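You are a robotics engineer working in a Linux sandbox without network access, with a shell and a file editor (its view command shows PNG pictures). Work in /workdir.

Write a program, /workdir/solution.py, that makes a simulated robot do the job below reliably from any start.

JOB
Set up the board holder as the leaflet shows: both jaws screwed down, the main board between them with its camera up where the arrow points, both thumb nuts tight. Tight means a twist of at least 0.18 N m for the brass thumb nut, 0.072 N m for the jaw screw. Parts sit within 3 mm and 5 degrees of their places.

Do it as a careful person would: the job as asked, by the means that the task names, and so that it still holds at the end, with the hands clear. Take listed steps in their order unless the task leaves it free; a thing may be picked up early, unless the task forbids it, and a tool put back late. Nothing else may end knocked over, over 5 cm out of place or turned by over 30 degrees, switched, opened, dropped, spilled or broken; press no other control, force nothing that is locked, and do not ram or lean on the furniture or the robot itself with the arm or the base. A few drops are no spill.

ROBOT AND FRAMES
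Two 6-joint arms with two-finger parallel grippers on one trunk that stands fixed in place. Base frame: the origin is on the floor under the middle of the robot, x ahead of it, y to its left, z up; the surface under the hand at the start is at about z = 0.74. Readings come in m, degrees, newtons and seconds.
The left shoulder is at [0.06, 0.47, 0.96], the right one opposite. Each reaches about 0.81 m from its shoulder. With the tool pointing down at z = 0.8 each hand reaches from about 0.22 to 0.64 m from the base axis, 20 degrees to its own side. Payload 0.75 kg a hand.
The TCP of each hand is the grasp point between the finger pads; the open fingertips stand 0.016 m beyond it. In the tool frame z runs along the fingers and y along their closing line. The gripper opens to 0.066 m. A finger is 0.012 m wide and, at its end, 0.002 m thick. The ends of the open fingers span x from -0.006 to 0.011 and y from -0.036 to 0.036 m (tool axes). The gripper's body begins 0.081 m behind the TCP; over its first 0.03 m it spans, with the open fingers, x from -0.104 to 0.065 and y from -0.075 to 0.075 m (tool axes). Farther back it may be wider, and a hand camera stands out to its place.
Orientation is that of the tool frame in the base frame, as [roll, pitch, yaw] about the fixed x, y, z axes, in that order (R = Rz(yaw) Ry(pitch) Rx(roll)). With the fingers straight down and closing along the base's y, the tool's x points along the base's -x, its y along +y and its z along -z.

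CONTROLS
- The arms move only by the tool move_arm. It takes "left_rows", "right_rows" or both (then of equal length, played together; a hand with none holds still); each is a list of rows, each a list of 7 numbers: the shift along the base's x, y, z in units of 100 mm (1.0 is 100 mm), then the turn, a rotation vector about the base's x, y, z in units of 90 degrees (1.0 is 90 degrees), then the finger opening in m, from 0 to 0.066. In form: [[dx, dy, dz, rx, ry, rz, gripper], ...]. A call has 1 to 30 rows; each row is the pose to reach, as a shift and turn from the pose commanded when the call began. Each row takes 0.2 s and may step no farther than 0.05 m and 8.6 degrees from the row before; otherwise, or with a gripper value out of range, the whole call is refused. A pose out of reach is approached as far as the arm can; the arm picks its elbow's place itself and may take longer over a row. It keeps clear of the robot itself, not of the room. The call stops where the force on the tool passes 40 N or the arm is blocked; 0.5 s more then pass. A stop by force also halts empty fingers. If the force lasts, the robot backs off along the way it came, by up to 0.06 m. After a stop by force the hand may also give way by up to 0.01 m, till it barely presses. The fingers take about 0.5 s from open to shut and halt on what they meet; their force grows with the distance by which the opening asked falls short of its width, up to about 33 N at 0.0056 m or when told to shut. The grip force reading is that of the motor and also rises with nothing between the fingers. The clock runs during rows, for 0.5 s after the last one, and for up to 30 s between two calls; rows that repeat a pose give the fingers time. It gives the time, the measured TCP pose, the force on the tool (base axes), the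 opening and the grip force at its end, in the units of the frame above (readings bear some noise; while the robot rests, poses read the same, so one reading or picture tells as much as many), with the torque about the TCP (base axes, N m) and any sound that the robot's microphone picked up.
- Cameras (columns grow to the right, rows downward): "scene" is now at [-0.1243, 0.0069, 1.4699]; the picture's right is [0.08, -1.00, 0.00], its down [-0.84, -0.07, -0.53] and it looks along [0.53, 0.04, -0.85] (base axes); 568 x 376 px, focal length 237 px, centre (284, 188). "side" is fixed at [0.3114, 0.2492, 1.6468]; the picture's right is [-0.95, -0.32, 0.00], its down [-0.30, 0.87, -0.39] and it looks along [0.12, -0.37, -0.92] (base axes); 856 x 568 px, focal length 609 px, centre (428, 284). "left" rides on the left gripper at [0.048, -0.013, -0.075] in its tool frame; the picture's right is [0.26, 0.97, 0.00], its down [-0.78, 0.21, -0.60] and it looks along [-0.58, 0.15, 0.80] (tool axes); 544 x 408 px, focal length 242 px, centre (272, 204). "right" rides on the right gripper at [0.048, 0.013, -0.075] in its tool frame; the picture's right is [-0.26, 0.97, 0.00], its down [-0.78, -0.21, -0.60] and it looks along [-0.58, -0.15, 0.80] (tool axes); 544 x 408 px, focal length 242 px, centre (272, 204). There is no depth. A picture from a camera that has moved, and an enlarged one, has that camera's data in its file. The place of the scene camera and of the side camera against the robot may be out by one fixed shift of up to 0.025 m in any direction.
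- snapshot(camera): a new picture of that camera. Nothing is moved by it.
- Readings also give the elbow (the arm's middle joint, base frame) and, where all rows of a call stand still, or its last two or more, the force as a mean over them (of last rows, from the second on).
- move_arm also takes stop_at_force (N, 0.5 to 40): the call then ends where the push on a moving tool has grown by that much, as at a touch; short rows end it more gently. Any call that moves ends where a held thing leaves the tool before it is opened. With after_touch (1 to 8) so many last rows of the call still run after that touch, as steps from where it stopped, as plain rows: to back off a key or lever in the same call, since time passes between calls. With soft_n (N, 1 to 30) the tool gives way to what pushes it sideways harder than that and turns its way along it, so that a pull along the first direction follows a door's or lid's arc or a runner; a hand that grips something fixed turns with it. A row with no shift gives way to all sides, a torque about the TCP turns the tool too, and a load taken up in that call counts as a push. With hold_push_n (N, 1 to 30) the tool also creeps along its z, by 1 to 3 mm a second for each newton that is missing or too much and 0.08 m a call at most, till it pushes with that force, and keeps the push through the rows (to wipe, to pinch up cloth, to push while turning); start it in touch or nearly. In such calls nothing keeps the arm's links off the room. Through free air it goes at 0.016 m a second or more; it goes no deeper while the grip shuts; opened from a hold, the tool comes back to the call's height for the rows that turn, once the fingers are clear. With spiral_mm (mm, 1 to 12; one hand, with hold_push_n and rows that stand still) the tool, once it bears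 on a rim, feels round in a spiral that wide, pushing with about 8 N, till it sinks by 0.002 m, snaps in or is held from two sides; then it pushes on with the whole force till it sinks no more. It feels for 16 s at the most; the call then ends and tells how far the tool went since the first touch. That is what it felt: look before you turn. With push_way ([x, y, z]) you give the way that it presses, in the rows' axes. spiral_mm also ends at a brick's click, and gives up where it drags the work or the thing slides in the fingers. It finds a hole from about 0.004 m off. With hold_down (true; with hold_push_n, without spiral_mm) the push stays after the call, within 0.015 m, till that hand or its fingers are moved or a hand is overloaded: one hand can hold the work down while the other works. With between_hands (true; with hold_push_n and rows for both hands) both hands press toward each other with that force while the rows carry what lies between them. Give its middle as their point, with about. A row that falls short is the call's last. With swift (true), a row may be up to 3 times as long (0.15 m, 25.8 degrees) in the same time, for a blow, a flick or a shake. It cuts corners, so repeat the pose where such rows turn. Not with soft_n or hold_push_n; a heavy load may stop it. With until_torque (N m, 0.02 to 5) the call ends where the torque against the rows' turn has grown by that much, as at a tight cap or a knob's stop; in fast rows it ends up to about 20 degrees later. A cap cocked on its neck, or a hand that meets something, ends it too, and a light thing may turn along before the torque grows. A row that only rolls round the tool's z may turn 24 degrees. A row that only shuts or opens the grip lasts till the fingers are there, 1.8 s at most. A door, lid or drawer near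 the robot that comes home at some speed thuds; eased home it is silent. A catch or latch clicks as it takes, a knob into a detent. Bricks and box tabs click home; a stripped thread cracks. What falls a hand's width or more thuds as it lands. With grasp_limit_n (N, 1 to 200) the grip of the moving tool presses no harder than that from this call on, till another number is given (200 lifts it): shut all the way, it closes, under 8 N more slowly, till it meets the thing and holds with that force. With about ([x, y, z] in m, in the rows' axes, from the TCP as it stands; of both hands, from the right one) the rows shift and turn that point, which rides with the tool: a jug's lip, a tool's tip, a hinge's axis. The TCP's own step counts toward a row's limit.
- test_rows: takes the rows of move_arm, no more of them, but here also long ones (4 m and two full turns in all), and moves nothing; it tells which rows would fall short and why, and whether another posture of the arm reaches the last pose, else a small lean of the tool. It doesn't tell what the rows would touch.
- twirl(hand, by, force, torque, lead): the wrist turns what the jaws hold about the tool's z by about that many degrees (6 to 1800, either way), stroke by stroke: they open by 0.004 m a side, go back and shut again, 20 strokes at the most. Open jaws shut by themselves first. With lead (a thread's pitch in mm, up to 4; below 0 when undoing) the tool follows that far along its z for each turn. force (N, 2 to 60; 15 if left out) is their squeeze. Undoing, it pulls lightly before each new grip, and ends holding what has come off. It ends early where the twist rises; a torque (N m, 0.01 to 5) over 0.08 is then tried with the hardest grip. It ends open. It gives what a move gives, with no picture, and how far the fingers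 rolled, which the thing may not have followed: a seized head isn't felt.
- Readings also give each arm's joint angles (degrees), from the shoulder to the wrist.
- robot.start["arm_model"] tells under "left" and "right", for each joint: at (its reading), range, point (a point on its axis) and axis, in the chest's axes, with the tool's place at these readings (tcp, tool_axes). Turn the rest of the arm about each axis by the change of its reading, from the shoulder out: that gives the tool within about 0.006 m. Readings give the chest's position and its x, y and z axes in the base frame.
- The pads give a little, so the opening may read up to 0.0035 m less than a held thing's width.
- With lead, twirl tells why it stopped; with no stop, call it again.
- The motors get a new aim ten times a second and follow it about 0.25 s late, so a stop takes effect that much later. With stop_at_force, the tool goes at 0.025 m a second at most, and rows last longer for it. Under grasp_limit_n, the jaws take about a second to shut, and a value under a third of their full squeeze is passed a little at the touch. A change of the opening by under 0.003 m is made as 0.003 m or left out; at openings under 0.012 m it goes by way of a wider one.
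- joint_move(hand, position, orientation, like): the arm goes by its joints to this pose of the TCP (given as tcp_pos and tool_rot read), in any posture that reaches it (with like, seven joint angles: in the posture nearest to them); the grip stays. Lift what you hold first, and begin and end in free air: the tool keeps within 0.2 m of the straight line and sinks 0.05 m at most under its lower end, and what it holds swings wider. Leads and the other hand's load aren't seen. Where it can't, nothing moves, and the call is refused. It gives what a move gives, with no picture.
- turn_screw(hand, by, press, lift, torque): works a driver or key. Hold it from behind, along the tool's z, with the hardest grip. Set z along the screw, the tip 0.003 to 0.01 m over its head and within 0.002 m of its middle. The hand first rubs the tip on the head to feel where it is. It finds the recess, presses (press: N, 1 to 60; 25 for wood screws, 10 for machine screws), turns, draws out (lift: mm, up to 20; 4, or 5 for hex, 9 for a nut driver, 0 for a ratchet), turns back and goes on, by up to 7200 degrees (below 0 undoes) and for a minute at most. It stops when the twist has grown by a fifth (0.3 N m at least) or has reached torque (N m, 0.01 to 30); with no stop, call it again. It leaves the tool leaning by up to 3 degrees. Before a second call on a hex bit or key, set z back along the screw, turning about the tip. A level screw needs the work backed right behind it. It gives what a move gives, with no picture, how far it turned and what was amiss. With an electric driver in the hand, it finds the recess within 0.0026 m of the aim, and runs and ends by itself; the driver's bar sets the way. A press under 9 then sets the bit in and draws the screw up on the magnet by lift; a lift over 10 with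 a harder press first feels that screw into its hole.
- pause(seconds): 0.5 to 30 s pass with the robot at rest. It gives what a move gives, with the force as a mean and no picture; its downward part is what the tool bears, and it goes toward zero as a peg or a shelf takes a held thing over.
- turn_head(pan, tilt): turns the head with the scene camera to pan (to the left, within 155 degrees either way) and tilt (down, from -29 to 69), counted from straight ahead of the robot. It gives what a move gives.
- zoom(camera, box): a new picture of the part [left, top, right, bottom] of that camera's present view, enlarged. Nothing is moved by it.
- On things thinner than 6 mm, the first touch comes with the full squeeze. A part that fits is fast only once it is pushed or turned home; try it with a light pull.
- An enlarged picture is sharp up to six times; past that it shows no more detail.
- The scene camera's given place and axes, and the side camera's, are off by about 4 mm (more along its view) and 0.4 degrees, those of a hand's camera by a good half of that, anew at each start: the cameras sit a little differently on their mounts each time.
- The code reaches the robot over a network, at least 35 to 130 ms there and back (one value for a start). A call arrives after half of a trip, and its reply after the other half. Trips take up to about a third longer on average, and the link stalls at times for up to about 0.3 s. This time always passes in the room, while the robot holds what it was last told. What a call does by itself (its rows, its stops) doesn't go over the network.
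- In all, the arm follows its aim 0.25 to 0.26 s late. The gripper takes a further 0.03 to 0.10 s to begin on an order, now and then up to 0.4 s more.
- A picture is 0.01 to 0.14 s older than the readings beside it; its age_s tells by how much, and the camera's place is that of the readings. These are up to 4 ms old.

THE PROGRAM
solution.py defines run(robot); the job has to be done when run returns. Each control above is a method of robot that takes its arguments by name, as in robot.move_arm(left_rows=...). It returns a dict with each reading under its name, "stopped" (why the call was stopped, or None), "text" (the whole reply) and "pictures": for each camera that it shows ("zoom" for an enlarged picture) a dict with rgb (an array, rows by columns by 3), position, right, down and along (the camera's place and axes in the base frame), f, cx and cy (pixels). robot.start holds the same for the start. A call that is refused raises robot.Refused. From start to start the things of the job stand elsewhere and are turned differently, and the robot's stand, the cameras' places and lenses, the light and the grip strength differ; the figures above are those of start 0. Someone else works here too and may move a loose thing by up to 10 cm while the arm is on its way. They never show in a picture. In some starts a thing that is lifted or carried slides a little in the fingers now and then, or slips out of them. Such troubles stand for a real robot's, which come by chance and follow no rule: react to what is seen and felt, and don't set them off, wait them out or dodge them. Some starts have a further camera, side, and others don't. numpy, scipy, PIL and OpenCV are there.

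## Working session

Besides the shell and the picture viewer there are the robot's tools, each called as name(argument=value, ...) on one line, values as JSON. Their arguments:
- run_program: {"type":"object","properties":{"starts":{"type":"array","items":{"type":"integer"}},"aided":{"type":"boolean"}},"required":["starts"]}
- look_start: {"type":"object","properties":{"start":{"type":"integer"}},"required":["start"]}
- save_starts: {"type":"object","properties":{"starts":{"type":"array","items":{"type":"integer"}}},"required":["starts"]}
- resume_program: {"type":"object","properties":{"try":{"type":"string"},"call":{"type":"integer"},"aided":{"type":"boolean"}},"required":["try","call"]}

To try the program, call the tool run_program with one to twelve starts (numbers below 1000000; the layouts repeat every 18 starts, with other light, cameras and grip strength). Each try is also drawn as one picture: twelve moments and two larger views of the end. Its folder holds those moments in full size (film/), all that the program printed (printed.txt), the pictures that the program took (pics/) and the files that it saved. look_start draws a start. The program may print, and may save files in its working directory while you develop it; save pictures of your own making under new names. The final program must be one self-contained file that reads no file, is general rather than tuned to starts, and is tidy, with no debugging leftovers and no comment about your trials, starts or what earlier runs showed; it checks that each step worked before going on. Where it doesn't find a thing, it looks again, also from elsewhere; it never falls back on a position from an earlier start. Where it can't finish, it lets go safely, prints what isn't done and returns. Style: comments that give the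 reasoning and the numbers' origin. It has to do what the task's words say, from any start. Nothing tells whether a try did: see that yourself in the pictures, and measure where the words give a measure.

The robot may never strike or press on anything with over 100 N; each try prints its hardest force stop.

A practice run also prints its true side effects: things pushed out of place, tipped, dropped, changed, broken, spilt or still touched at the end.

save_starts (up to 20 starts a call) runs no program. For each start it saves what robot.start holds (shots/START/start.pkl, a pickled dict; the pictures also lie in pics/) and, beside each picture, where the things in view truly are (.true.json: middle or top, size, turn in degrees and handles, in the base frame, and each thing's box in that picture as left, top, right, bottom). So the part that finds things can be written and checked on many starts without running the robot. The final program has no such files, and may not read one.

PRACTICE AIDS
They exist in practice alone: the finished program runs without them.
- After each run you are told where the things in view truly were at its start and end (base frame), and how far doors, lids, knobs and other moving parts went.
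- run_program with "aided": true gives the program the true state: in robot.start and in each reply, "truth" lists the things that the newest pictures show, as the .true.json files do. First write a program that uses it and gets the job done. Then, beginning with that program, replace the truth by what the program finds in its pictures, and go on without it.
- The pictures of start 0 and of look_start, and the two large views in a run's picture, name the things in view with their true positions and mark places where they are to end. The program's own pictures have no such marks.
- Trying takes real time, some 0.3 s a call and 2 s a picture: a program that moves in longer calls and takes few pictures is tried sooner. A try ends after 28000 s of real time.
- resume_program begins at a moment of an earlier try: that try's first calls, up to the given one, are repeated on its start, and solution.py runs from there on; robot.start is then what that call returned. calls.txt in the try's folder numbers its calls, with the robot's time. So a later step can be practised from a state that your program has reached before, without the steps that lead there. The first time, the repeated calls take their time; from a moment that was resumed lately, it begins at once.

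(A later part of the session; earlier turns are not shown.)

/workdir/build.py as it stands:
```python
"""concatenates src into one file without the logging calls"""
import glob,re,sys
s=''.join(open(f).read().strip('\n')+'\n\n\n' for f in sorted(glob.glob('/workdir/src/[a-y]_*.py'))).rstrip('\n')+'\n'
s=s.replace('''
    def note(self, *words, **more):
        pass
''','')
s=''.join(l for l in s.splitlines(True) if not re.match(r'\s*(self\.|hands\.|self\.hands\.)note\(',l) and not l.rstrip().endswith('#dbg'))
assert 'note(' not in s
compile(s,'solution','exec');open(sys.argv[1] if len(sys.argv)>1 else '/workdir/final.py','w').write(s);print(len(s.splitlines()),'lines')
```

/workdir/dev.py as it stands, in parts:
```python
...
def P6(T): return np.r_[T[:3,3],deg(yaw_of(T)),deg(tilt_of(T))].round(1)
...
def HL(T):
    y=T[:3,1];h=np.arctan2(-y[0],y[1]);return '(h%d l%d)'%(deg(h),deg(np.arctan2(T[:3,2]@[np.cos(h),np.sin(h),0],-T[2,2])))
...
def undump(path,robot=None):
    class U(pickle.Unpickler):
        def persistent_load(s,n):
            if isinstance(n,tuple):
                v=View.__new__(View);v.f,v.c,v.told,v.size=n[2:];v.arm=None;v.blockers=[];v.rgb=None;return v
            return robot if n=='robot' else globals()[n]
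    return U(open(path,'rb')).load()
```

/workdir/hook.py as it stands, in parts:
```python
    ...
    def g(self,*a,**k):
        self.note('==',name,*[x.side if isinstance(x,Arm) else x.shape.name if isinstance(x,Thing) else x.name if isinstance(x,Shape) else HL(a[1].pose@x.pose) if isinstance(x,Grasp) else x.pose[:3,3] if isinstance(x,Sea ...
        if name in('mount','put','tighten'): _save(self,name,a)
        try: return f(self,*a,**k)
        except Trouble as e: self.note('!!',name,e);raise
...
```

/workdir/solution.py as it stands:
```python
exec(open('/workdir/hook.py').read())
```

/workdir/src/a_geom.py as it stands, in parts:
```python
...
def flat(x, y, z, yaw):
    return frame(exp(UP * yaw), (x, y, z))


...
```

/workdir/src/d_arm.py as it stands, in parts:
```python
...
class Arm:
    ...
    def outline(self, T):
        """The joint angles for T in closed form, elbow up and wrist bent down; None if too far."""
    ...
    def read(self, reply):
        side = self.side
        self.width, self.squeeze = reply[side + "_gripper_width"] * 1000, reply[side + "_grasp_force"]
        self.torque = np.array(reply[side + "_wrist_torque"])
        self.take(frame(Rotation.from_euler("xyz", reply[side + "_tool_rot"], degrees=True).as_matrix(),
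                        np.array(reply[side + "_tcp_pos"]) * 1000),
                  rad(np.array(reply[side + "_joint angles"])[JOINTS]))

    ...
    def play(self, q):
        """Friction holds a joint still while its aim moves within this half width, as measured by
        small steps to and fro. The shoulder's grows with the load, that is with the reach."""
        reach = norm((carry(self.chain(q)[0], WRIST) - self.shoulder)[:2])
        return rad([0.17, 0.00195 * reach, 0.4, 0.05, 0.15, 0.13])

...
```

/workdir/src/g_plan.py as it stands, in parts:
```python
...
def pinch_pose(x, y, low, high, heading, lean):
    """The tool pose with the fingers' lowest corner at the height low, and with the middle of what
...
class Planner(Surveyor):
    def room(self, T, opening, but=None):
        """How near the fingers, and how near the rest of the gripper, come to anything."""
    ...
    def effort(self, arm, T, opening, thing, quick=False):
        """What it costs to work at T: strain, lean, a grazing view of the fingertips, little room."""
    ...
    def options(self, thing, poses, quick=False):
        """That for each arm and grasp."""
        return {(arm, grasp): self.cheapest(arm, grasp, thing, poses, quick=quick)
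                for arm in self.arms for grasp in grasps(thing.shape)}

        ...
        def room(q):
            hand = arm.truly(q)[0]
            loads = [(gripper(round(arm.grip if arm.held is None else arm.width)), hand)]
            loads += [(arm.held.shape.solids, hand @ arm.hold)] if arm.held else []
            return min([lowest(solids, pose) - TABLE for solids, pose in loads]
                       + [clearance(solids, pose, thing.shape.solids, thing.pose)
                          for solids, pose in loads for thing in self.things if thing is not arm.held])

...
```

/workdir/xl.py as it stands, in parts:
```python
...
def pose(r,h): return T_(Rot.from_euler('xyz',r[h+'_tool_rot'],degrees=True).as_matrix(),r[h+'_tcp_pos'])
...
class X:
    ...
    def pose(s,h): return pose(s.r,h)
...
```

```bash
cd /workdir && cat src/f_survey.py; cat tools/sum.sh; ls tools; ls runs/058_start1*/ | head -80 | tr '\n' ' '
```

```text
# ----------------------------------------------------------------------------------------------
# The survey: coloured patches in a view from above, each checked by fitting its shape
# ----------------------------------------------------------------------------------------------

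AREA = (150.0, 950.0), (-560.0, 480.0)   # the bench in front of the robot, in x and y
CELL = 2.0                               # mm a pixel of the chart
LEAFLET_LEAN, LEAFLET_HIGH = rad(25), 310.0
COUNT = {JAW: 2, SCREW: 2, BOARD: 1, NUT: 2, BLOCK: 1}
LYING = np.arctan((HEAD_R - SHANK_R) / SHANK)   # a lying screw rests on its head's rim and its tip


def disc(mm):
    return cv2.getStructuringElement(cv2.MORPH_ELLIPSE, (2 * round(mm / CELL) + 1,) * 2)


def opened(mask, mm):
    return cv2.morphologyEx(mask.astype(np.uint8), cv2.MORPH_OPEN, disc(mm)) > 0


def prism(xy, high):
    s = Shape()
    hull = np.float32([xy - 1, xy + 1, xy + (1, -1)]).reshape(-1, 2)
    s.solids.append(Solid([[*p, z] for p in cv2.boxPoints(cv2.minAreaRect(hull)) for z in (TABLE, TABLE + high)]))
    return Thing(s, np.eye(4))


def lying(x, y, toward, z=TABLE + 3.7):
    """The pose of a screw that lies with its middle at x, y and its head toward this bearing."""
    return flat(x, y, z, toward) @ frame(exp([0, np.pi / 2 - LYING, 0])) @ shift(z=-(SHANK + HEAD) / 2)


class Chart:
    """A picture redrawn as from straight above. Its colours are counted against the grey mat's,
    fitted as a smooth surface, so that neither the light nor the camera's colour cast matters."""

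    def __init__(self, view):
        self.view, self.level, self.covers = view, TABLE + 6, []
        x, y = np.meshgrid(*(np.arange(*ends, CELL) for ends in AREA))
        P = carry(inv(view.camera), np.stack([x, y, 0 * x + self.level], -1))
        self.open = view.shows(P.reshape(-1, 3)).reshape(x.shape)
        shade = np.log(view.colour(view.pixel(P)) + 8)
        u, v = (x - 500) / 400, y / 400
        terms = np.stack([u ** 0, u, v, u * u, u * v, v * v], -1)
        mat = np.median(shade[self.open & (np.abs(x - 460) < 130) & (np.abs(y + 30) < 330)], 0) + 0 * shade
        for near in (0.16, 0.12, 0.1, 0.1):
            bare = self.largest(self.open & (norm(shade - mat, axis=-1) < near * np.sqrt(3))
                                & (np.ptp(shade - mat, axis=-1) < 0.1))
            mat = terms @ np.linalg.lstsq(terms[bare][::7], shade[bare][::7], rcond=None)[0]
        self.mat = np.zeros(x.shape, np.uint8)
        cv2.fillConvexPoly(self.mat, cv2.convexHull(np.argwhere(bare)[:, ::-1].astype(np.int32)), 1)
        ratio, inside = np.exp(shade - mat), cv2.erode(self.mat, disc(4)) > 0
        r, g, b = np.moveaxis(ratio / ratio.sum(-1, keepdims=True), -1, 0)
        self.light = light = ratio.mean(-1).astype(np.float32)
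        self.gold = (r - b > 0.2) & (g - b > 0.1) & (cv2.dilate(self.mat, disc(60)) > 0)
        self.blue, self.green, self.red, self.white, self.dark = (mask & inside for mask in (
            b - r > 0.2, (2 * g - r - b > 0.13) & (g > b), (r - g > 0.2) & (g - b < 0.1),
            (light > 1.08) & (np.abs(r - b) < 0.1), light < 0.62))
        self.glint = np.abs(light - cv2.medianBlur(cv2.medianBlur(light, 5), 5)) * inside

    @staticmethod
    def largest(mask):
        _, labels, stats, _ = cv2.connectedComponentsWithStats(opened(mask, 4).astype(np.uint8))
        if len(stats) < 2:
            raise Trouble("the mat isn't in view")
        return labels == 1 + stats[1:, cv2.CC_STAT_AREA].argmax()

    @staticmethod
    def cells(xy):
        """The rows and columns of points of the chart."""
        return tuple(((xy - [AREA[0][0], AREA[1][0]]) / CELL).round().astype(np.int32).T[::-1])

    def patches(self, mask, least, most, close=0.0, upon=()):
        """The x, y of the pixels of each patch with an area in this range, the largest first. What
        known things cover is left out, but for those that a part may lie upon."""
        for thing, covered in self.covers:
            mask = mask if thing in upon else mask & ~covered
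        mask = cv2.morphologyEx((mask & self.open).astype(np.uint8), cv2.MORPH_CLOSE, disc(close))
        _, labels, stats, _ = cv2.connectedComponentsWithStats(mask)
        areas = stats[:, cv2.CC_STAT_AREA] * CELL ** 2
        return [np.argwhere(labels == k)[:, ::-1] * CELL + [AREA[0][0], AREA[1][0]]
                for k in np.argsort(-areas) if k and least < areas[k] < most]

    def raised(self, xy, z):
        """Where points of the chart truly are if they lie at the height z."""
        eye = self.view.camera[:3, 3]
        return eye[:2] + (xy - eye[:2]) * (eye[2] - z) / (eye[2] - self.level)

    def cover(self, thing, margin):
        """Takes what a known thing hides out of the search."""
        eye, mask = self.view.camera[:3, 3], np.zeros(self.open.shape, np.uint8)
        for solid in thing.shape.solids:
            P = carry(thing.pose, solid.points)
            xy = eye[:2] + (P[:, :2] - eye[:2]) * (eye[2] - self.level) / np.maximum(eye[2] - P[:, 2:], 30)
            cv2.fillConvexPoly(mask, cv2.convexHull(np.column_stack(self.cells(xy)[::-1])), 1)
        self.covers.append((thing, cv2.dilate(mask, disc(margin)) > 0))


def extent(xy):
    """The middle of a patch and the bearing of its long sides."""
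    box = cv2.boxPoints(cv2.minAreaRect(xy.astype(np.float32)))
    along = max(box[1] - box[0], box[2] - box[1], key=norm)
    return box.mean(0), np.arctan2(along[1], along[0])


class Surveyor(Bench):
    leaflet = chart = earlier = None   # the head's last chart, and the one from before the last lift

    def overview(self, pan, tilt):
        self.call("turn_head", pan=pan, tilt=tilt)
        self.head = self.shoot("scene", None)
        return Chart(self.picture(None, np.array([450, -40, TABLE]), 700))

    def find_holder(self, chart):
        """The holder is the dark plate with an orange arrow on it. Its fit also tells how far the
        head's camera is off in height; its place then defines the frame that all else goes by."""
        around = cv2.blur(chart.dark.astype(np.float32), (30, 30)) > 0.5
        for xy in chart.patches(chart.gold & around, 120, 700):
            x, y = chart.raised(xy.mean(0), TABLE + PLATE)
            holder, view = Thing(HOLDER, None), self.picture(None, np.array([x, y, TABLE]), 220)
            guesses = [flat(x, y, TABLE, yaw) for yaw in rad(np.arange(0, 360, 10))]
            seen = self.recognise(view, holder, guesses, (10, 10, 15), (0.007, 0.007, 0.1))
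            if seen.good:
                self.head_shift = shift(z=TABLE - seen.place[2, 3]) @ self.head_shift
                self.holder = Thing(HOLDER, flat(*seen.place[:2, 3], TABLE, yaw_of(seen.place)))
                return True
        return False

    def find_leaflet(self, chart):
        """The leaflet is the big white patch behind the holder; its near edge stands on the bench."""
        for xy in chart.patches(opened(chart.white, 2), 1e4, 1e6, 6):
            hull = cv2.approxPolyDP(cv2.convexHull(xy.astype(np.float32)), 6, True)[:, 0]
            a, b = max(zip(hull, np.roll(hull, -1, 0)), key=lambda e: e[0][1] - e[1][1] - abs(e[0][0] - e[1][0]))
            a, b = chart.raised(np.array([a, b]), TABLE)
            if norm(a - b) > 150 and abs((a + b)[1] / 2 - self.holder.pose[1, 3]) < 250:
                s, half = Shape(), norm(a - b) / 2 + 5
                back, top = LEAFLET_HIGH * np.sin(LEAFLET_LEAN), LEAFLET_HIGH * np.cos(LEAFLET_LEAN)
                s.solids.append(Solid([[x, y, z] for x, z in ((-3, 0), (back, top), (back + 40, 0)) for y in (-half, half)]))
                self.leaflet = Thing(s, flat(*(a + b) / 2, TABLE, np.arctan2(b[0] - a[0], a[1] - b[1])))
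                return True
        return False

    @staticmethod
    def guesses(shape, chart, xy):
        """Poses to start a fit from, for a patch; and by how many mm and radians they may be off."""
        middle, bearing = extent(xy)
        x, y = chart.raised(middle, TABLE + (4 if shape is SCREW else shape.solids[0].middle[2]))
        round_about, level = rad(np.arange(0, 360, 15)), ((5, 5, 2), (0.01, 0.01, 0.15))
        if shape is JAW:
            return [flat(x, y, TABLE, yaw) for yaw in round_about], *level
        if shape is BOARD:   # flat on the mat, on its 11 mm rest, or propped up against that
            return [flat(*chart.raised(middle, TABLE + z), TABLE + z, bearing + yaw) @ frame(exp([rad(roll), 0, 0]))
                    for yaw in (0, np.pi) for z, roll in ((0, 0), (11, 0), (7, 17), (7, -17))], (6, 6, 4), (0.15,) * 3
        if shape is SCREW:
            return [lying(x + dx, y + dy, yaw) for yaw in round_about
                    for dx, dy in ((0, 0), (4, 0), (-4, 0), (0, 4), (0, -4))], (2, 2, 1), (0.02, 0.02, 0.15)
        return [flat(x + dx, y, TABLE, bearing + yaw) for dx in (-5, 0, 5)
                for yaw in ((-0.15, 0, 0.15) if shape is BLOCK else (0,))], *level

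    def tumbles(self, shape, chart, xy):
        """The same for a part that has fallen on or against the holder."""
        middle, centre = extent(xy)[0], shape.solids[0].middle
        half = 3.7 if shape is SCREW else centre[2]
        for z in np.arange(TABLE + DECK + 12, TABLE + half, -1):   # along the ray till it would rest on something
            point = np.r_[chart.raised(middle, z), z]
            if any(solid.distance(carry(inv(thing.pose), point)) < half
                   for thing in [self.holder, *self.fitted] for solid in thing.shape.solids[:1]):
                break
        yaws = (0,) if shape is NUT else rad(np.arange(0, 360, 15))
        if shape is SCREW:
            poses = [lying(*point[:2] + way, yaw, z) for yaw in yaws for way in ((0, 0), (3, 0), (-3, 0), (0, 3), (0, -3))]
            holes = [self.holder.pose @ shift(x, 0, PLATE - 0.8) for x in (-HOLE_X, HOLE_X)]
            return poses + [hole for hole in holes if norm((hole[:3, 3] - point)[:2]) < 15], 2, (0.15,) * 3
        tilts = np.vstack([ring(0, 0, 0, rad(tilt), n) for tilt, n in ((0, 1), (15, 5), (32, 8))])
        return [frame(exp(tilt) @ exp(UP * yaw), point) @ shift(*-centre) for yaw in yaws for tilt in tilts], 6, (0.2,) * 3

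    def identify(self, chart, shape, patches, wanted, fallen):
        """Looks closely at each patch; the best fits join the loose things."""
        found = []
        for xy in patches if wanted > 0 else ():
            guesses, mm, turn = (self.tumbles if fallen else self.guesses)(shape, chart, xy)
            thing = Thing(shape, guesses[0], self.holder if fallen else None)
            view = self.picture(chart.view.arm, thing.middle, 150)
            seen = self.recognise(view, thing, guesses, mm, turn)
            thing.pose = seen.place
            filled = self.holes(view, thing) if shape is BLOCK else []
            if seen.share > 0.6 and filled is not None:
                found.append((seen.share, thing, filled))
        for _, thing, filled in sorted(found, key=lambda entry: -entry[0])[:wanted]:
            self.loose += [thing] + [Thing(SCREW, thing.pose @ shift(x, 0, BLOCK_SEAT), thing) for x in filled]
            chart.cover(thing, 3)

    @staticmethod
    def holes(view, block):
        """Which of the block's holes have a screw; None if it has no holes, as the board's rest."""
        def light(x, z):
            P = np.vstack([ring(x, 0, z, r) for r in (0.7, 2, 3.3)])
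            return view.colour(view.pixel(carry(inv(view.camera) @ block.pose, P))[None]).sum(-1)
        white, places = np.median(light(0, BLOCK_HIGH)), (-BLOCK_X, BLOCK_X)
        if all(light(x, BLOCK_HIGH).min() < 0.7 * white for x in places):
            return [x for x in places if (light(x, BLOCK_SEAT + SHANK + HEAD) < 0.8 * white).mean() > 0.2]

    def search(self, chart, shape, fallen=False):
        """Looks for the missing parts of a shape among the patches of their colour and size (in mm2)."""
        upon = [thing for thing in [self.holder, *self.fitted] if thing.shape is not shape] * fallen
        if shape is SCREW:   # a lying one: anything small that stands out from the mat, or is new on the holder
            odd = np.abs(chart.light - self.earlier.light) if fallen else chart.glint
            patches = [xy for xy in chart.patches(odd > 0.09, 16, 500, 4, upon) if np.ptp(xy, axis=0).max() < 36]
            patches.sort(key=lambda xy: -odd[chart.cells(xy)].sum())
        else:   # the board's green is cut up by its shields, so wider gaps are closed
            patches = chart.patches(*{JAW: (chart.blue, 1200, 6000, 6), NUT: (chart.gold, 250, 1500, 2),
                                      BOARD: (chart.green, 1000, 7000, 18), BLOCK: (chart.white, 900, 4500, 6)}[shape], upon)
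        missing = COUNT[shape] - sum(thing.shape is shape for thing in self.fitted + self.loose)
        self.identify(chart, shape, patches[:4], missing, fallen)

    def survey(self, chart):
        """Finds the loose parts anew, and what else lies about."""
        self.loose = [thing for thing in self.loose if thing.base in [self.holder, *self.fitted]]
        self.clutter, self.chart = [self.leaflet], chart
        for thing in self.things:
            chart.cover(thing, 3)
        for shape in (JAW, NUT, BOARD, BLOCK):
            self.search(chart, shape)
        # The driver stays where it is: a red and black handle 34 thick, with a bright shaft.
        thick = opened(chart.red | chart.dark, 6)
        for xy in chart.patches(chart.red | chart.dark | (chart.glint > 0.12), 900, 6000, 4):
            cells, xy = chart.cells(xy), chart.raised(xy, TABLE + 17)
            if chart.red[cells].any() and thick[cells].any():
                self.clutter += [prism(xy[thick[cells]], 34), prism(xy, 19)]
        self.clutter += [prism(xy, 11) for xy in chart.patches(chart.white, 150, 3000, 4)]
        for thing in self.clutter:
            chart.cover(thing, 3)
        self.search(chart, SCREW)
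#!/bin/bash
# compact view of a run's log
for R in "$@"; do echo "## $R"; python3 - $R/log.txt <<'P'
import sys,re
out=[];n=c=0;cr=[];sl=0
for l in open(sys.argv[1]):
    w=l.split()
    if not l.startswith('c') or len(w)<2: out.append(l.strip()[:150]+'\n');continue
    k=w[1]
    if k=='==':
        if n: out.append('run%d care%d %s '%(n,c,' '.join(cr)));n=c=0;cr=[]
        if w[2]=='mount': out.append('\n%s %s: '%(w[0],' '.join(w[3:])))
        elif w[2]=='pick': out.append('pick %s %s%s '%(w[3][0],w[-3],w[-2]))
        elif w[2]=='put': out.append('put%s '%('' if float(w[-2].strip(']'))>745 else '-mat'));sl=0
        elif w[2]=='scan': out.append('scan ')
    elif k=='plan': out.append('p%.0f '%float(w[2]))
    elif k=='sweep': out.append('sweep %s%s '%(w[3][0],re.sub(r'\.0','',' '.join(w[4:]))))
    elif k=='stop': sl+=1
    elif k=='caught?': out.append('c')
    elif k=='down': out.append('d%s '%w[-2].strip(']'))
    elif k=='stroke':
        n+=w[2]=='False';c+=w[2]=='True'
        if 'torque' in l: cr.append('T%d'%float(w[3]))
        elif float(w[3])==0: cr.append('x')
    elif k=='cross': cr.append(w[2].replace('0.','.'))
    elif k=='reg' and w[3]=='False': out.append('REGFAIL%s '%w[-1])
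    elif k in('!!','STOP'): out.append('<<%s>> '%l.strip()[:110])
    elif k in('held','gauge','spot') and float(w[2])<.72: out.append('%s%s%s '%(k,w[2],w[-1]))
if n: out.insert(-1,'run%d care%d %s '%(n,c,' '.join(cr)))
print(''.join(out).strip())
P
done
ed.py
mont.py
plot.py
steps.py
sum.sh
xp.py
runs/058_start11/: calls.txt ck129_put.pkl ck130_put.pkl ck168_put.pkl ck169_put.pkl ck204_put.pkl ck205_put.pkl ck20_mount.pkl ck49_put.pkl ck90_put.pkl ck91_put.pkl d001.jpg d002.jpg d003.jpg d004.jpg d005.jpg d006.jpg d007.jpg d008.jpg d009.jpg d010.jpg d011.jpg d012.jpg d013.jpg d014.jpg d015.jpg film film.png log.txt pics printed.txt solution.py  runs/058_start14/: calls.txt ck20_mount.pkl film film.png log.txt pics printed.txt solution.py  runs/058_start15/: calls.txt ck121_put.pkl ck1293_mount.pkl ck1323_put.pkl ck1394_put.pkl ck1436_mount.pkl ck1454_put.pkl ck1490_tighten.pkl ck159_put.pkl ck1846_tighten.pkl ck1879_mount.pkl ck1897_put.pkl ck18_mount.pkl ck1938_tighten.pkl ck203_put.pkl ck270_mount.pkl ck292_put.pkl ck324_mount.pkl ck345_put.pkl ck402_put.pkl ck435_tighten.pkl ck47_put.pkl ck686_mount.pkl ck708_put.pkl ck770_tighten.pkl d001.jpg d002.jpg d003.jpg d004.jpg d005.jpg d006.jpg d007.jpg d008.jpg d009.jpg d010.jpg 
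```

```bash
cd /workdir && python build.py solution.py && awk '/== tighten/{n++} n>=3' runs/058_start16/log.txt | grep -v ' reg ' | cut -c1-130 | head -150
```

```text
1881 lines
c1238 == tighten thumb nut t=1484/1335
c1238 sweep 1.67 left [0.0 110.0 -70.0]
c1242 gauge 0.85 [-0.17 -0.02 -0.45 -0.37 -0.44 -0.00] #107
c1246 gauge 0.88 [-0.2 0.1 -0.9 0.3 0.3 0.0] #108
c1250 stroke False 180.09 [-0.1 -0.5 1.7] 27.00 27.00 
c1256 stroke False 179.61 [-0.2 -0.2 -1.2] 27.00 27.00 
c1261 gauge 0.86 [-0.03 -0.01 0.55 0.50 0.27 0.00] #109
c1263 stroke False 180.24 [1.4 1.6 1.7] 27.00 27.00 
c1268 stroke False 180.32 [1.6 0.2 1.7] 27.00 26.90 
c1273 gauge 0.83 [0.12 -0.08 0.55 0.39 0.06 -0.00] #110
c1275 stroke False 179.83 [0.0 1.2 0.9] 26.90 26.40 
c1281 stroke False 179.90 [1.2 -0.2 1.4] 26.40 26.40 
c1286 gauge 0.84 [0.00 0.00 -0.45 0.42 0.27 0.00] #111
c1290 stroke False 180.23 [-0.1 -0.2 -0.9] 26.40 26.40 
c1296 stroke False 179.70 [-0.65 -0.04 -0.03] 26.40 26.40 
c1301 gauge 0.81 [0.07 0.02 -0.09 0.40 0.33 -0.00] #112
c1304 stroke False 180.13 [0.1 -1.4 0.2] 26.40 26.40 
c1309 stroke False 179.82 [1.8 0.2 1.1] 26.40 26.40 
c1314 gauge 0.85 [0.24 -0.18 0.18 0.38 0.13 0.00] #113
c1316 stroke False 180.15 [1.1 1.2 1.1] 26.40 26.40 
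c1321 gauge 0.93 [0.19 -0.10 -0.22 0.48 0.22 -0.00] #114
c1324 stroke True 40.30 [2.1 0.2 1.4] 27.00 27.00 
c1330 stroke True 39.61 [0.24 -0.41 0.72] 26.40 26.40 
c1335 stroke True 40.20 [-0.5 1.6 -1.1] 26.90 26.90 
c1340 stroke True 40.20 [-0.25 0.03 -0.86] 26.90 26.90 
c1345 stroke True 39.90 [-0.69 0.00 -0.78] 26.40 26.40 
c1351 stroke True 37.90 [0.2 -0.1 0.9] 26.90 26.40 
c1357 stroke True 19.81 [-1.0 1.2 -2.0] 26.70 26.40 : the torque grew by t
c1362 stroke True 38.61 [-0.23 0.32 -0.21] 27.00 27.00 
c1370 stroke True 37.62 [1.9 -1.6 3.4] 26.70 26.90 
c1377 stroke True 3.10 [1.0 1.0 -0.3] 26.70 26.90 : the torque grew by t
c1382 stroke True 38.31 [-1.6 -0.6 1.4] 26.70 27.00 
c1388 stroke True 38.82 [-0.02 0.86 0.77] 26.70 27.00 
c1394 stroke True 26.31 [-1.1 -0.5 -0.6] 26.70 26.20 : the torque grew by t
c1399 stroke True 39.21 [2.1 1.1 -0.3] 26.60 27.00 
c1404 stroke True 38.11 [1.9 0.0 0.9] 26.60 26.90 
c1410 stroke True 38.92 [0.42 0.18 0.18] 26.60 27.00 
c1415 stroke True 38.81 [1.2 0.5 1.8] 26.60 27.00 
c1423 stroke True 30.10 [-1.2 0.1 -3.8] 26.60 26.60 : the torque grew by t
c1428 stroke True 38.21 [1.4 0.2 -0.2] 26.60 27.00 
c1434 stroke True 37.91 [-0.05 0.13 -0.30] 26.60 27.00 
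c1439 stroke True 39.01 [1.6 1.4 1.9] 26.60 27.00 
c1446 stroke True 1.90 [-2.0 -0.6 -0.4] 26.60 26.70 : the torque grew by t
c1451 stroke True 38.22 [-1.4 -0.1 0.4] 26.60 27.00 
c1459 stroke True 38.11 [-0.2 -2.3 3.3] 26.40 27.00 
c1462 !! tighten it can't be felt to be tight
c1464 == tighten thumb nut t=1892/1672
c1464 sweep 1.67 left [0.0 110.0 -70.0]
c1467 gauge 0.93 [-0.20 0.07 -0.57 -0.31 -0.35 -0.00] #115
c1471 gauge 0.98 [0.24 -0.24 -0.30 0.19 0.27 -0.00] #116
c1475 stroke False 10.72 [-0.00 0.25 0.80] 26.90 26.60 : the torque grew by t
c1480 gauge 0.95 [0.15 -0.20 -0.84 0.50 0.26 -0.00] #117
c1483 stroke True 4.11 [2.0 1.6 0.5] 26.40 26.70 : the torque grew by t
c1491 stroke True 37.73 [-0.73 0.73 -0.31] 26.60 27.00 
c1496 stroke True 38.61 [2.1 1.6 0.5] 26.40 26.90 
c1504 stroke True 1.80 [0.6 2.3 -4.0] 26.40 26.60 : the torque grew by t
c1509 stroke True 38.21 [-0.2 -0.5 1.0] 26.40 26.90 
c1517 stroke True 37.91 [-0.3 -2.6 3.0] 26.40 26.70 
c1525 stroke True 38.12 [1.6 -1.5 2.5] 26.40 26.90 
c1532 stroke True 3.50 [-0.23 -0.38 0.10] 26.40 26.60 : the torque grew by t
c1537 stroke True 37.92 [-1.9 -0.4 0.8] 26.40 26.90 
c1543 stroke True 37.91 [0.35 -0.88 0.88] 26.40 26.90 
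c1548 stroke True 38.01 [-0.4 0.3 1.1] 26.40 26.90 
c1553 stroke True 38.01 [1.3 -0.4 1.5] 26.40 26.90 
c1558 stroke True 37.71 [1.6 -0.7 1.6] 26.40 26.90 
c1563 stroke True 37.91 [1.5 0.6 1.0] 26.40 26.70 
c1568 stroke True 37.22 [1.6 1.4 1.9] 26.40 26.60 
c1576 stroke True 5.50 [0.12 0.12 0.69] 26.40 26.60 : the torque grew by t
c1581 stroke True 37.71 [-1.5 0.4 0.5] 26.40 26.70 
c1589 stroke True 6.71 [-2.7 0.4 -3.5] 26.20 26.40 : the torque grew by t
c1596 stroke True 37.03 [-1.2 -0.3 1.7] 26.40 26.60 
c1604 stroke True 36.82 [0.3 -2.1 4.0] 26.40 26.60 
c1612 stroke True 37.82 [0.6 -0.7 2.3] 26.60 26.60 
c1619 stroke True 6.20 [-1.0 0.3 -1.5] 26.60 26.60 : the torque grew by t
c1624 stroke True 36.82 [-0.39 0.89 -0.60] 26.60 26.60 
c1629 stroke True 37.22 [1.4 1.2 0.8] 26.60 26.60 
c1632 !! tighten it can't be felt to be tight
c1634 == tighten thumb nut t=2138/1894
c1634 sweep 1.67 left [0.0 110.0 -70.0]
c1637 gauge 0.95 [-0.16 0.09 -0.76 -0.15 -0.21 -0.00] #118
c1641 gauge 0.95 [0.28 -0.12 -0.85 0.16 0.27 -0.00] #119
c1647 stroke False 16.80 [-0.7 0.3 -1.0] 27.00 26.60 : the torque grew by t
c1652 gauge 0.93 [0.14 -0.21 -0.83 0.48 0.29 -0.00] #120
c1658 stroke True 39.56 [-1.7 -1.1 -0.6] 26.60 25.00 
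c1664 stroke True 6.30 [-2.2 1.7 -1.8] 26.60 26.40 : the torque grew by t
c1669 stroke True 37.52 [1.0 1.7 0.2] 26.60 26.60 
c1677 stroke True 37.71 [-1.1 -1.0 0.5] 26.60 26.60 
c1683 stroke True 37.52 [0.8 -0.1 1.2] 26.60 26.60 
c1688 stroke True 37.92 [-0.9 1.1 1.4] 26.60 26.60 
c1693 stroke True 37.51 [-1.4 0.7 0.3] 26.60 26.60 
c1698 stroke True 37.61 [0.35 -0.84 0.52] 26.60 26.40 
c1703 stroke True 37.71 [0.8 -0.3 1.0] 26.60 26.60 
c1708 stroke True 38.11 [1.1 -0.9 0.5] 26.70 26.60 
c1713 stroke True 38.01 [1.0 -0.0 1.4] 26.70 26.60 
c1718 stroke True 38.21 [1.2 -0.3 0.6] 26.70 26.40 
c1723 stroke True 38.01 [1.4 -0.5 0.3] 26.70 26.40 
c1728 stroke True 38.21 [1.6 1.1 1.5] 26.70 26.60 
c1733 stroke True 38.21 [1.6 0.9 1.5] 26.70 26.40 
c1738 stroke True 38.32 [1.2 0.4 1.8] 26.70 26.60 
c1743 stroke True 38.31 [0.8 0.2 1.0] 26.90 26.40 
c1748 stroke True 38.61 [0.9 0.3 1.8] 26.90 26.40 
c1755 stroke True 9.70 [-0.90 -0.64 -0.78] 26.70 26.60 : the torque grew by t
c1761 stroke True 10.30 [0.6 0.2 2.0] 26.70 26.60 : the torque grew by t
c1767 gauge 0.98 [-0.03 -0.18 -0.68 0.27 -0.22 -0.00] #121
c1767 == mount thumb nut 1 t=2336/2072
c1775 survey nut(406,-202,746) ock(416,287,747)
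c1775 plan 0.57 right 28.00 True
c1775 == pick right thumb nut (h-105 l20) t=2343/2078
c1777 spot 0.80 [-0.5 -1.6 -1.0 0.4 -0.2 -6.8] #122
c1779 spot 0.85 [-0.55 -0.55 -0.69 0.45 -0.33 -0.00] #123
c1783 grip [-0.58 0.04 0.32 -0.21 -0.20 -0.03] 27.00 30.50
c1785 held 0.97 86 [-0.2 0.5 0.7 1.2 -0.8 -0.1] #124
c1785 == put right [479.4 11.6 773.0] t=2358/2086
c1790 held 0.94 82 [0.03 0.01 -0.07 0.26 0.21 -0.10] #125
c1793 held 0.98 85 [-0.06 -0.06 0.06 -0.08 0.06 0.00] #126
c1794   step True [-4.0 -2.4] 5.80
c1795   step True [-1.9 -0.7] 5.31
c1796   step False [-1.3 0.2] 4.91
c1797   step False [0.57 0.27] 5.35
c1798   step False [1.0 0.8] 5.48
c1799   step False [0.2 -1.6] 4.10
c1800   step False [-0.20 -0.46] 0.78
c1801   step False [0.22 0.63] 1.02
c1802   step False [-0.27 -0.03] -0.11
c1803   step False [-1.1 -0.8] -1.45
c1804   step False [-0.65 -0.31] -1.44
c1805   step False [-0.35 -0.22] -1.24
c1806   step False [0.05 0.65] -2.01
c1806 stop [0.8 0.5 -4.7]
c1808 held 0.97 84 [-0.01 0.04 0.07 0.31 -0.08 -0.05] #127
c1808 caught? [0.4 0.4 -5.1]
c1809   step False [0.42 0.38] -5.07
c1810   step False [0.82 0.60] -6.17
c1811   step False [0.77 0.54] -6.47
c1812   step False [0.75 0.51] -6.48
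c1813   step False [0.45 0.52] -6.98
c1814   step False [0.49 0.46] -7.10
c1815   step False [0.49 0.46] -7.20
c1815 down [0.5 0.5 -7.3] 8.00
c1818 == sits right thumb nut [479.4 11.6 773.0] t=2389/2111
c1820 gauge 0.91 [0.4 0.3 -1.6 -1.7 2.3 0.1] #128
c1821 == tighten thumb nut t=2391/2112
c1821 sweep 3.36 left [28.0 10.0 -100.0]
c1825 gauge 0.91 [-0.1 -0.4 -0.7 1.9 -0.3 -0.0] #129
c1829 gauge 0.91 [0.3 -0.1 -0.2 -0.0 1.9 -0.0] #130
c1835 stroke False 105.53 [0.6 0.9 -3.9] 26.90 27.00 
c1842 stroke False 105.23 [-1.3 -1.1 0.4] 27.00 26.90 
c1849 stroke False 105.79 [-1.3 -0.8 -0.7] 26.70 26.60 
c1854 gauge 0.95 [0.3 -0.1 0.2 -0.3 1.7 0.0] #131
c1857 stroke False 105.74 [1.8 -0.4 -0.6] 27.00 27.00 
```

run_program(starts=[14])

```text
start 14: the program ran to its end; ended at 72 s after 68 calls; force stops 0; side effects: none; picture: runs/059_start14/film.png
truly, at the start (base frame, m): blue holder jaw middle [0.543, 0.156, 0.748], turned 21.0 degrees; blue holder jaw middle [0.545, -0.291, 0.748], turned -19.0 degrees; green main board middle [0.385, -0.151, 0.748], turned -89.0 degrees; jaw screw middle [0.47, 0.155, 0.755], turned -90.0 degrees; jaw screw middle [0.453, 0.043, 0.743], turned 9.0 degrees; brass thumb nut middle [0.467, -0.216, 0.746], turned -99.0 degrees; brass thumb nut middle [0.562, -0.374, 0.746], turned -98.0 degrees; stubby screwdriver middle [0.374, 0.051, 0.756], turned -69.0 degrees; leaflet middle [0.721, -0.089, 0.873], turned -90.0 degrees
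truly, at the end (base frame, m): blue holder jaw middle [0.543, 0.156, 0.748], turned 21.0 degrees; blue holder jaw middle [0.545, -0.291, 0.748], turned -19.0 degrees; green main board middle [0.385, -0.151, 0.748], turned -89.0 degrees; jaw screw middle [0.47, 0.155, 0.755], turned -90.0 degrees; jaw screw middle [0.453, 0.043, 0.743], turned 9.0 degrees; brass thumb nut middle [0.467, -0.216, 0.746], turned -99.0 degrees; brass thumb nut middle [0.562, -0.374, 0.746], turned -98.0 degrees; stubby screwdriver middle [0.374, 0.051, 0.756], turned -69.0 degrees; yellow screwdriver middle [0.417, -0.785, 0.81], turned 137.0 degrees
The jaw: no hand can take it there.
The jaw: no hand can take it there.
The jaw: no hand can take it there.
The jaw: no hand can take it there.
Giving up, as the jaw can't be done. Not done: jaw, jaw, screw, screw, board, thumb nut, thumb nut.
```

```bash
cd /workdir && echo "exec(open('/workdir/hook.py').read())" > solution.py && sed -n '1320,1326p' runs/058_start16/calls.txt | cut -c1-300; cat tools/steps.py; tools/sum.sh runs/058_start16 runs/058_start15 | cut -c1-700
```

```text
1320 1683.6 s snapshot
1321 1683.7 s zoom
1322 1687.0 s move_arm
1323 1688.0 s move_arm
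1324 1690.3 s move_arm
1325 1691.2 s move_arm
1326 1692.0 s move_arm
import sys,re
for R in sys.argv[1:]:
    o=[]
    for l in open(R+'/log.txt'):
        w=re.sub(r'[\[\]]',' ',l).split()
        if not l.startswith('c'): o.append(l.strip()[:120]+'\n');continue
        f=lambda x:'%.1f'%float(x)
        if w[1]=='step':
            if float(w[5])<2.2 and float(w[5])>-2.9: o.append('%s%s,%s,%s '%('=' if w[2]=='True' else 'v',f(w[3]),f(w[4]),f(w[5])))
        elif w[1] in('caught?','down'): o.append('%s(%s,%s,%s)\n'%(w[1][0].upper(),*map(f,w[2:5])))
        elif w[1]=='held' and (max(abs(float(x)) for x in w[7:10])>2 or float(w[2])<.7): o.append('<held %s %s> '%(w[2],' '.join(w[7:10])))
        elif w[1] in('CYCLE','!!','STOP'): o.append(' '.join(w)[:100]+'\n')
    print(re.sub(r'(?<![0-9])0\.','.',''.join(o)))
## runs/058_start16
c18 jaw -1 t=14/21: p-0 p-0 pick l (h93l0) put cd-27.4 
c81 jaw 1 t=83/81: p4 p4 pick r (h15l20) put-mat p1 pick r (h60l-27) put cd-27.2 
c180 screw 1 t=207/202: p1 pick l (h-165l20) put ccccd-7.3 sweep r[28 100 -10] run20 care10 T51 .31 .18 .51 .92 .87 .92 .84 .93 .93 .84 
c707 screw -1 t=854/782: p0 pick l (h29l0) put ccccccd-6.9 sweep l[10 350 170] run14 care7 T26 T31 .96 .97 .97 .98 .98 .98 .98 
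c1084 board 0 t=1348/1218: p0 pick l (h-100l10) put ccd-4.8 
c1174 thumb nut -1 t=1424/1286: p0 pick l (h90l-14) put cd-8.6 sweep l[0 110 -70] <<c1462 !! tighten it can't be felt to be tight>> run11 care24 T19 T3 T26 T30 T1 sweep l[0 110 -70] <<c1632 !! tighten it can't be felt to be tight>> run1 care24 T10 T4 T1 T3 T5 T6 T6 sweep l[0 110 -70] run1 care20 T16 T6 T9 T10 
c1767 thumb nut 1 t=2336/2072: p1 pick r (h-105l20) put cd-7.3 sweep l[28 10 -100] <<c2003 STOP stopped in row 9 (left hand): the held thing left the tool; the commanded pose is now the measured >> <<c2027 STOP stopped in row 9 (left hand): the held thing left the tool; the commanded pose is now the measured >> run18 care17 T6 T7 end t=2801/2431
## runs/058_start15
c18 jaw -1 t=13/21: p15 p13 pick l (h-66l28) put-mat p7 p6 pick r (h101l35) <<c95 !! pick the fingers didn't get hold of it>> p12 pick l (h-79l10) put-mat p9 pick l (h-119l-15) put-mat p6 pick r (h101l34) put cd-24.3 d-25.1 d-25.4 
c270 jaw 1 t=309/283: p-0 pick r (h87l10) put cd-27.9 
c324 screw 1 t=360/325: p9 pick l (h-119l34) put cd-7.1 p4 pick r (h-165l-43) put cd-6.9 sweep r[10 100 -20] run18 care10 .33 .45 .37 .94 .96 .85 .93 .94 .95 .97 
c686 screw -1 t=853/736: p3 pick l (h-119l34) put cccd-8.1 sweep l[41 350 290] run35 care8 -.45 .91 .93 .93 .94 .97 .98 .98 
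c1293 board 0 t=1546/1319: p2 pick r (h148l-14) put cd-3.1 gauge0.59#96 gauge0.54#97 <<c1359 !! sits it sits askew>> p2 pick r (h0l20) put ccd-2.7 
c1436 thumb nut -1 t=1667/1431: p2 pick r (h0l-36) put cd-7.9 sweep r[35 70 10] <<c1844 !! tighten it can't be felt to be tight>> run35 care24  sweep r[35 70 10] run1 care2 T11 T12 
c1879 thumb nut 1 t=2310/1973: p0 pick r (h29l-14) put cd-8.8 sweep r[20 90 -30] run17 care9 T24 T3 end t=2682/2245
```

```bash
cd /workdir && cat >> hook.py <<'E'
_drive=Arm.drive;_moves=open('moves.txt','w')
def drive(self,angles,grips=None,pressing=False,**o):
    q0,g0,l0=self.q,self.goal,self.lag
    r=_drive(self,angles,grips,pressing,**o)
    _moves.write(json.dumps([_calls[0],self.side,bool(pressing),bool(r['stopped']),len(angles),bool(self.held)]+[np.round(deg(v),3).tolist() for v in(q0,g0,l0,self.goal,self.lag,self.q,self.play(self.q))]+[self.torque.tolist()])+'\n');_moves.flush()
    return r
Arm.drive=drive
E
cat > /tmp/b.py <<'E'
exec(open('/workdir/dev.py').read())
job,name,args,calls=undump('/workdir/runs/058_start14/ck20_mount.pkl')
print(name,args[0].name,args[1],P6(job.holder.pose))
for t in job.loose: print(t.shape.name,P6(t.pose))
for end in(-1,1):
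  seat=job.seat(JAW,end);print('seat',P6(seat.pose))
  for t in job.loose:
    if t.shape is JAW:
        take=job.options(t,[t.pose]);put=job.options(t,seat.poses)
        for nm,o in(('take',take),('put',put)):
            ok=sorted([(v[0]+k[1].cost,k[0].side[0],k[1]) for k,v in o.items() if v[0]<np.inf],key=lambda e:e[0])
            print(P6(t.pose)[:2],nm,len(ok),[(round(c,1),s,HL((t.pose if nm=='take' else seat.pose)@g.pose)) for c,s,g in ok[:5]])
        if end==-1:
            q=job.options(t,[t.pose],True);ok=sorted([(v[0]+k[1].cost,k[0].side[0],k[1]) for k,v in q.items() if v[0]<np.inf],key=lambda e:e[0])
            print('   quick',len(ok),[(round(c,1),s,HL(t.pose@g.pose),np.round(job.room(t.pose@g.pose,66,t),1)) for c,s,g in ok[:5]])
E
python /tmp/b.py; cat runs/058_start11/log.txt | grep -v '  step\| reg ' | cut -c1-150 | head -40
```

```text
mount jaw -1 [540.2 -85.1 740.  -90.1   0. ]
jaw [ 555.3 -300.6  734.1  -19.3    0.4]
jaw [557.5 150.  730.8  20.9   1. ]
thumb nut [ 566.8 -380.7  739.4   -0.1    1.4]
thumb nut [ 472.  -222.8  739.6   -8.5    1. ]
board [ 392.4 -159.1  742.1  -89.     6.4]
block [477.1 130.  738.5  89.9   0.4]
screw [477.1 148.  742.9  89.9   0.4]
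screw [ 469.    37.   742.7 -171.6   82.9]
seat [540.4 -16.1 753.8  89.9   0. ]
[ 555.3 -300.6] take 99 [(np.float64(-0.3), 'r', '(h-109 l0)'), (np.float64(-0.3), 'r', '(h70 l0)'), (np.float64(-0.2), 'r', '(h-109 l9)'), (np.float64(-0.2), 'r', '(h70 l10)'), (np.float64(-0.2), 'r', '(h70 l-14)')]
[ 555.3 -300.6] put 72 [(np.float64(0.6), 'r', '(h179 l-35)'), (np.float64(0.9), 'r', '(h179 l-35)'), (np.float64(1.0), 'r', '(h179 l-28)'), (np.float64(1.2), 'r', '(h0 l35)'), (np.float64(1.2), 'r', '(h0 l35)')]
   quick 112 [(np.float64(-0.3), 'r', '(h-109 l0)', array([ 6., 20.])), (np.float64(-0.3), 'r', '(h70 l0)', array([ 6., 20.])), (np.float64(-0.2), 'r', '(h-109 l9)', array([ 6., 20.])), (np.float64(-0.2), 'r', '(h70 l10)', array([ 6., 20.])), (np.float64(-0.2), 'r', '(h70 l-14)', array([ 6., 20.]))]
[557.5 150. ] take 0 []
[557.5 150. ] put 72 [(np.float64(0.6), 'r', '(h179 l-35)'), (np.float64(0.9), 'r', '(h179 l-35)'), (np.float64(1.0), 'r', '(h179 l-28)'), (np.float64(1.2), 'r', '(h0 l35)'), (np.float64(1.2), 'r', '(h0 l35)')]
   quick 92 [(np.float64(-0.2), 'l', '(h-69 l10)', array([ 0. , 15.5])), (np.float64(-0.1), 'l', '(h110 l-15)', array([ 0. , 15.5])), (np.float64(-0.0), 'l', '(h-69 l20)', array([ 0. , 15.1])), (np.float64(0.0), 'l', '(h-69 l10)', array([ 0. , 15.8])), (np.float64(0.1), 'l', '(h20 l10)', array([ 0., 20.]))]
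seat [ 540.1 -154.1  753.8  -90.1    0. ]
[ 555.3 -300.6] take 99 [(np.float64(-0.3), 'r', '(h-109 l0)'), (np.float64(-0.3), 'r', '(h70 l0)'), (np.float64(-0.2), 'r', '(h-109 l9)'), (np.float64(-0.2), 'r', '(h70 l10)'), (np.float64(-0.2), 'r', '(h70 l-14)')]
[ 555.3 -300.6] put 93 [(np.float64(-0.3), 'r', '(h179 l0)'), (np.float64(-0.3), 'r', '(h0 l0)'), (np.float64(-0.2), 'r', '(h0 l10)'), (np.float64(-0.2), 'r', '(h179 l-14)'), (np.float64(-0.0), 'r', '(h0 l20)')]
[557.5 150. ] take 0 []
[557.5 150. ] put 93 [(np.float64(-0.3), 'r', '(h179 l0)'), (np.float64(-0.3), 'r', '(h0 l0)'), (np.float64(-0.2), 'r', '(h0 l10)'), (np.float64(-0.2), 'r', '(h179 l-14)'), (np.float64(-0.0), 'r', '(h0 l20)')]
c0 eye 0.99 [-0.3 1.9 -0.4]
c0 eye 1.00 [0.1 1.4 -1.4]
c20 survey jaw(646,-332,743) jaw(596,124,743) nut(472,-239,746) nut(537,-251,745) ard(412,-17,752) ock(527,136,746) rew(527,118,752) rew(506,86,744)
c20 == mount jaw -1 t=14/28
c32 survey jaw(646,-332,743) jaw(596,124,743) nut(472,-239,746) nut(537,-251,746) ard(418,-17,744) ock(527,136,746) rew(527,118,751) rew(525,91,743)
c32 plan 14.19 left 58 False
c32 == calibrate left t=22/50
c38 plan 12.36 left 58 False
c38 == pick left jaw (h176 l-15) t=49/70
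c40 spot 0.98 [-3.8 -1.0 1.1 -0.4 -0.2 -0.0] #1
c42 spot 0.91 [0.3 0.1 0.9 -0.5 -0.3 0.0] #2
c47 grip [-1.1 -0.5 0.6 0.1 -0.3 0.1] 57.20 33.10
c49 held 0.91 161 [0.8 -0.2 1.3 -0.3 -0.5 -0.2] #3
c49 == put left [550.0 260.0 740.0] t=70/82
c78 survey jaw(646,-332,743) jaw(554,261,744) nut(472,-239,746) nut(537,-251,746) ard(412,-17,752) ock(527,136,746) rew(527,118,752) rew(517,87,744)
c78 plan 10.04 left 59 True
c78 == pick left jaw (h-100 l46) t=94/121
c80 spot 0.95 [-3.7 -1.5 1.1 -0.1 -0.1 0.1] #4
c82 spot 0.80 [0.13 -0.43 0.09 -0.02 -0.02 0.06] #5
c88 grip [-0.38 0.70 -0.32 -0.15 0.02 0.28] 57.20 33.20
c90 held 0.86 183 [-3.6 -3.3 -0.0 0.3 -1.0 -11.5] #6
c90 == put left [590.7 -10.0 753.8] t=122/136
c90 !! put it can't be set down as it sits in the fingers
c91 == put left [450.0 260.0 740.0] t=124/137
c118 survey jaw(454,264,743) jaw(646,-332,743) nut(472,-239,746) nut(537,-251,746) ard(418,-17,744) ock(527,136,745) rew(528,118,751) rew(506,86,744)
c118 plan 10.41 left 59 True
c118 == pick left jaw (h-162 l46) t=147/171
c121 spot 0.95 [-4.4 -3.0 1.3 -0.7 0.0 0.2] #7
c123 spot 0.92 [-0.27 0.29 -0.38 0.20 0.19 -0.18] #8
c127 grip [0.71 0.20 -0.70 -0.09 0.30 -0.31] 57.50 32.70
c129 held 0.70 148 [-4.8 0.7 1.2 -0.4 -0.3 -9.0] #9
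c129 == put left [590.7 -10.0 753.8] t=176/185
c129 !! put it can't be set down as it sits in the fingers
c130 == put left [490.0 260.0 740.0] t=177/186
c158 survey jaw(646,-332,743) jaw(495,263,742) nut(472,-239,746) nut(537,-251,745) ard(412,-17,752) ock(527,136,745) rew(528,118,751) rew(507,80,744)
c158 plan 9.90 left 59 True
c158 == pick left jaw (h-133 l46) t=199/221
c160 spot 0.95 [-4.6 -2.8 2.7 -0.4 -0.2 0.2] #10
c162 spot 0.92 [-0.66 0.35 -0.71 0.13 0.26 0.06] #11
c166 grip [-0.6 1.2 -1.3 -0.2 0.0 -0.1] 57.20 32.80
```

```bash
cd /workdir && grep -v '  step\| reg ' runs/058_start15/log.txt | sed -n 1,45p | grep 'pick\|held\|grip\|put' | cut -c1-120
cat > /tmp/b.py <<'E'
exec(open('/workdir/dev.py').read())
job,name,args,calls=undump('/workdir/runs/058_start11/ck204_put.pkl')
print(P6(job.holder.pose),[(a.upper+a.fore,a.shoulder) for a in job.arms], deg(job.arms[0].limits).T)
t=args[0].held;args[0].held=None
seat=job.seat(JAW,-1);print('seat',P6(seat.pose))
for arm in job.arms:
  for hd in (0,90,180,270):
    for lean in (28,35,41,47,-28,-36,-43,-50,-55):
      row=[]
      for back in (0,10,20,24):
        g=flat(0,0,0,rad(hd))@pinch_pose(-back*np.sign(lean),0,6,JAW_HIGH,0,rad(lean));T=seat.pose@g
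        q=arm.outline(T)
        if q is not None: row.append((back,round(job.effort(arm,T,66,t),1),int(deg(q[2]+arm.x[2]-arm.crank)),deg(q[3:]).round().astype(int).tolist(),np.round(job.room(T,66,t)).tolist()))
      if row: print(arm.side,HL(T),row[0][:3],row[-2:][0])
E
python /tmp/b.py | sed 's/np.float64//g'
```

```text
c34 == pick left jaw (h-66 l28) t=42/58
c45 grip [-0.27 -0.07 -0.35 -0.34 -0.45 0.40] 57.40 32.80
c47 held 0.93 198 [0.33 -0.85 0.19 -0.00 -0.39 -0.86] #3
c47 == put left [490.0 20.0 740.0] t=61/71
c81 == pick right jaw (h101 l35) t=105/116
c94 grip [3.9 1.9 3.3 -0.1 0.3 0.6] 0.00 25.80
c95 !! pick the fingers didn't get hold of it
c108 == pick left jaw (h-79 l10) t=131/143
c119 grip [0.01 0.40 0.01 0.07 -0.23 -0.03] 57.40 33.30
c121 held 1.00 224 [0.21 -0.81 0.21 -0.37 0.04 0.04] #8
c121 == put left [470.0 260.0 740.0] t=155/155
c149 == pick left jaw (h-119 l-15) t=180/184
c157 grip [-0.4 0.6 -1.1 0.2 0.1 -0.1] 57.40 33.60
c159 held 0.99 173 [-0.7 -1.2 0.9 0.5 0.6 0.2] #11
c159 == put left [490.0 20.0 740.0] t=202/195
c189 == pick right jaw (h101 l34) t=234/224
c201 grip [-0.69 0.43 0.09 -0.11 0.05 -0.13] 57.40 32.50
[590.9 -79.  740.  -89.9   0. ] [((605.8090387247805), array([ 60.2, 470.1, 959.9])), ((605.7229582399953), array([  60.2, -469.9,  959.9]))] [[-175. -104.    2. -175. -105. -175.]
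 [ 175.   70.  178.  175.  126.  175.]]
seat [590.7 -10.  753.8  90.1   0. ]
left (h90 l-55) (24, inf, 13) (24, inf, 13, [58, 59, 93], [6.0, -8.0])
left (h-179 l-43) (20, inf, 15) (20, inf, 15, [-40, 56, -112], [6.0, 2.0])
left (h-179 l-50) (10, inf, 18) (20, inf, 24, [-52, 51, -100], [6.0, -10.0])
left (h-179 l-55) (0, inf, 15) (20, inf, 27, [-61, 50, -92], [6.0, -8.0])
left (h0 l41) (24, inf, 12) (24, inf, 12, [-37, 59, 64], [6.0, 20.0])
left (h0 l47) (10, inf, 12) (20, inf, 20, [-46, 53, 73], [6.0, 20.0])
right (h-179 l-36) (20, inf, 15) (20, inf, 15, [-32, 59, -119], [6.0, 15.0])
right (h-179 l-43) (0, inf, 12) (20, inf, 26, [-43, 51, -107], [6.0, 2.0])
right (h-179 l-50) (0, inf, 23) (20, (inf), 32, [-56, 47, -95], [6.0, -10.0])
right (h-179 l-55) (0, inf, 26) (20, inf, 35, [-65, 47, -87], [6.0, -8.0])
right (h-89 l-50) (24, inf, 13) (24, inf, 13, [51, 61, 98], [6.0, -7.0])
right (h-89 l-55) (20, inf, 15) (20, inf, 15, [58, 60, 93], [6.0, -8.0])
right (h0 l35) (24, inf, 13) (24, inf, 13, [-30, 61, 60], [6.0, 20.0])
right (h0 l41) (10, inf, 15) (20, inf, 22, [-39, 54, 68], [6.0, 20.0])
right (h0 l47) (0, inf, 18) (20, inf, 30, [-50, 49, 79], [6.0, 20.0])
```

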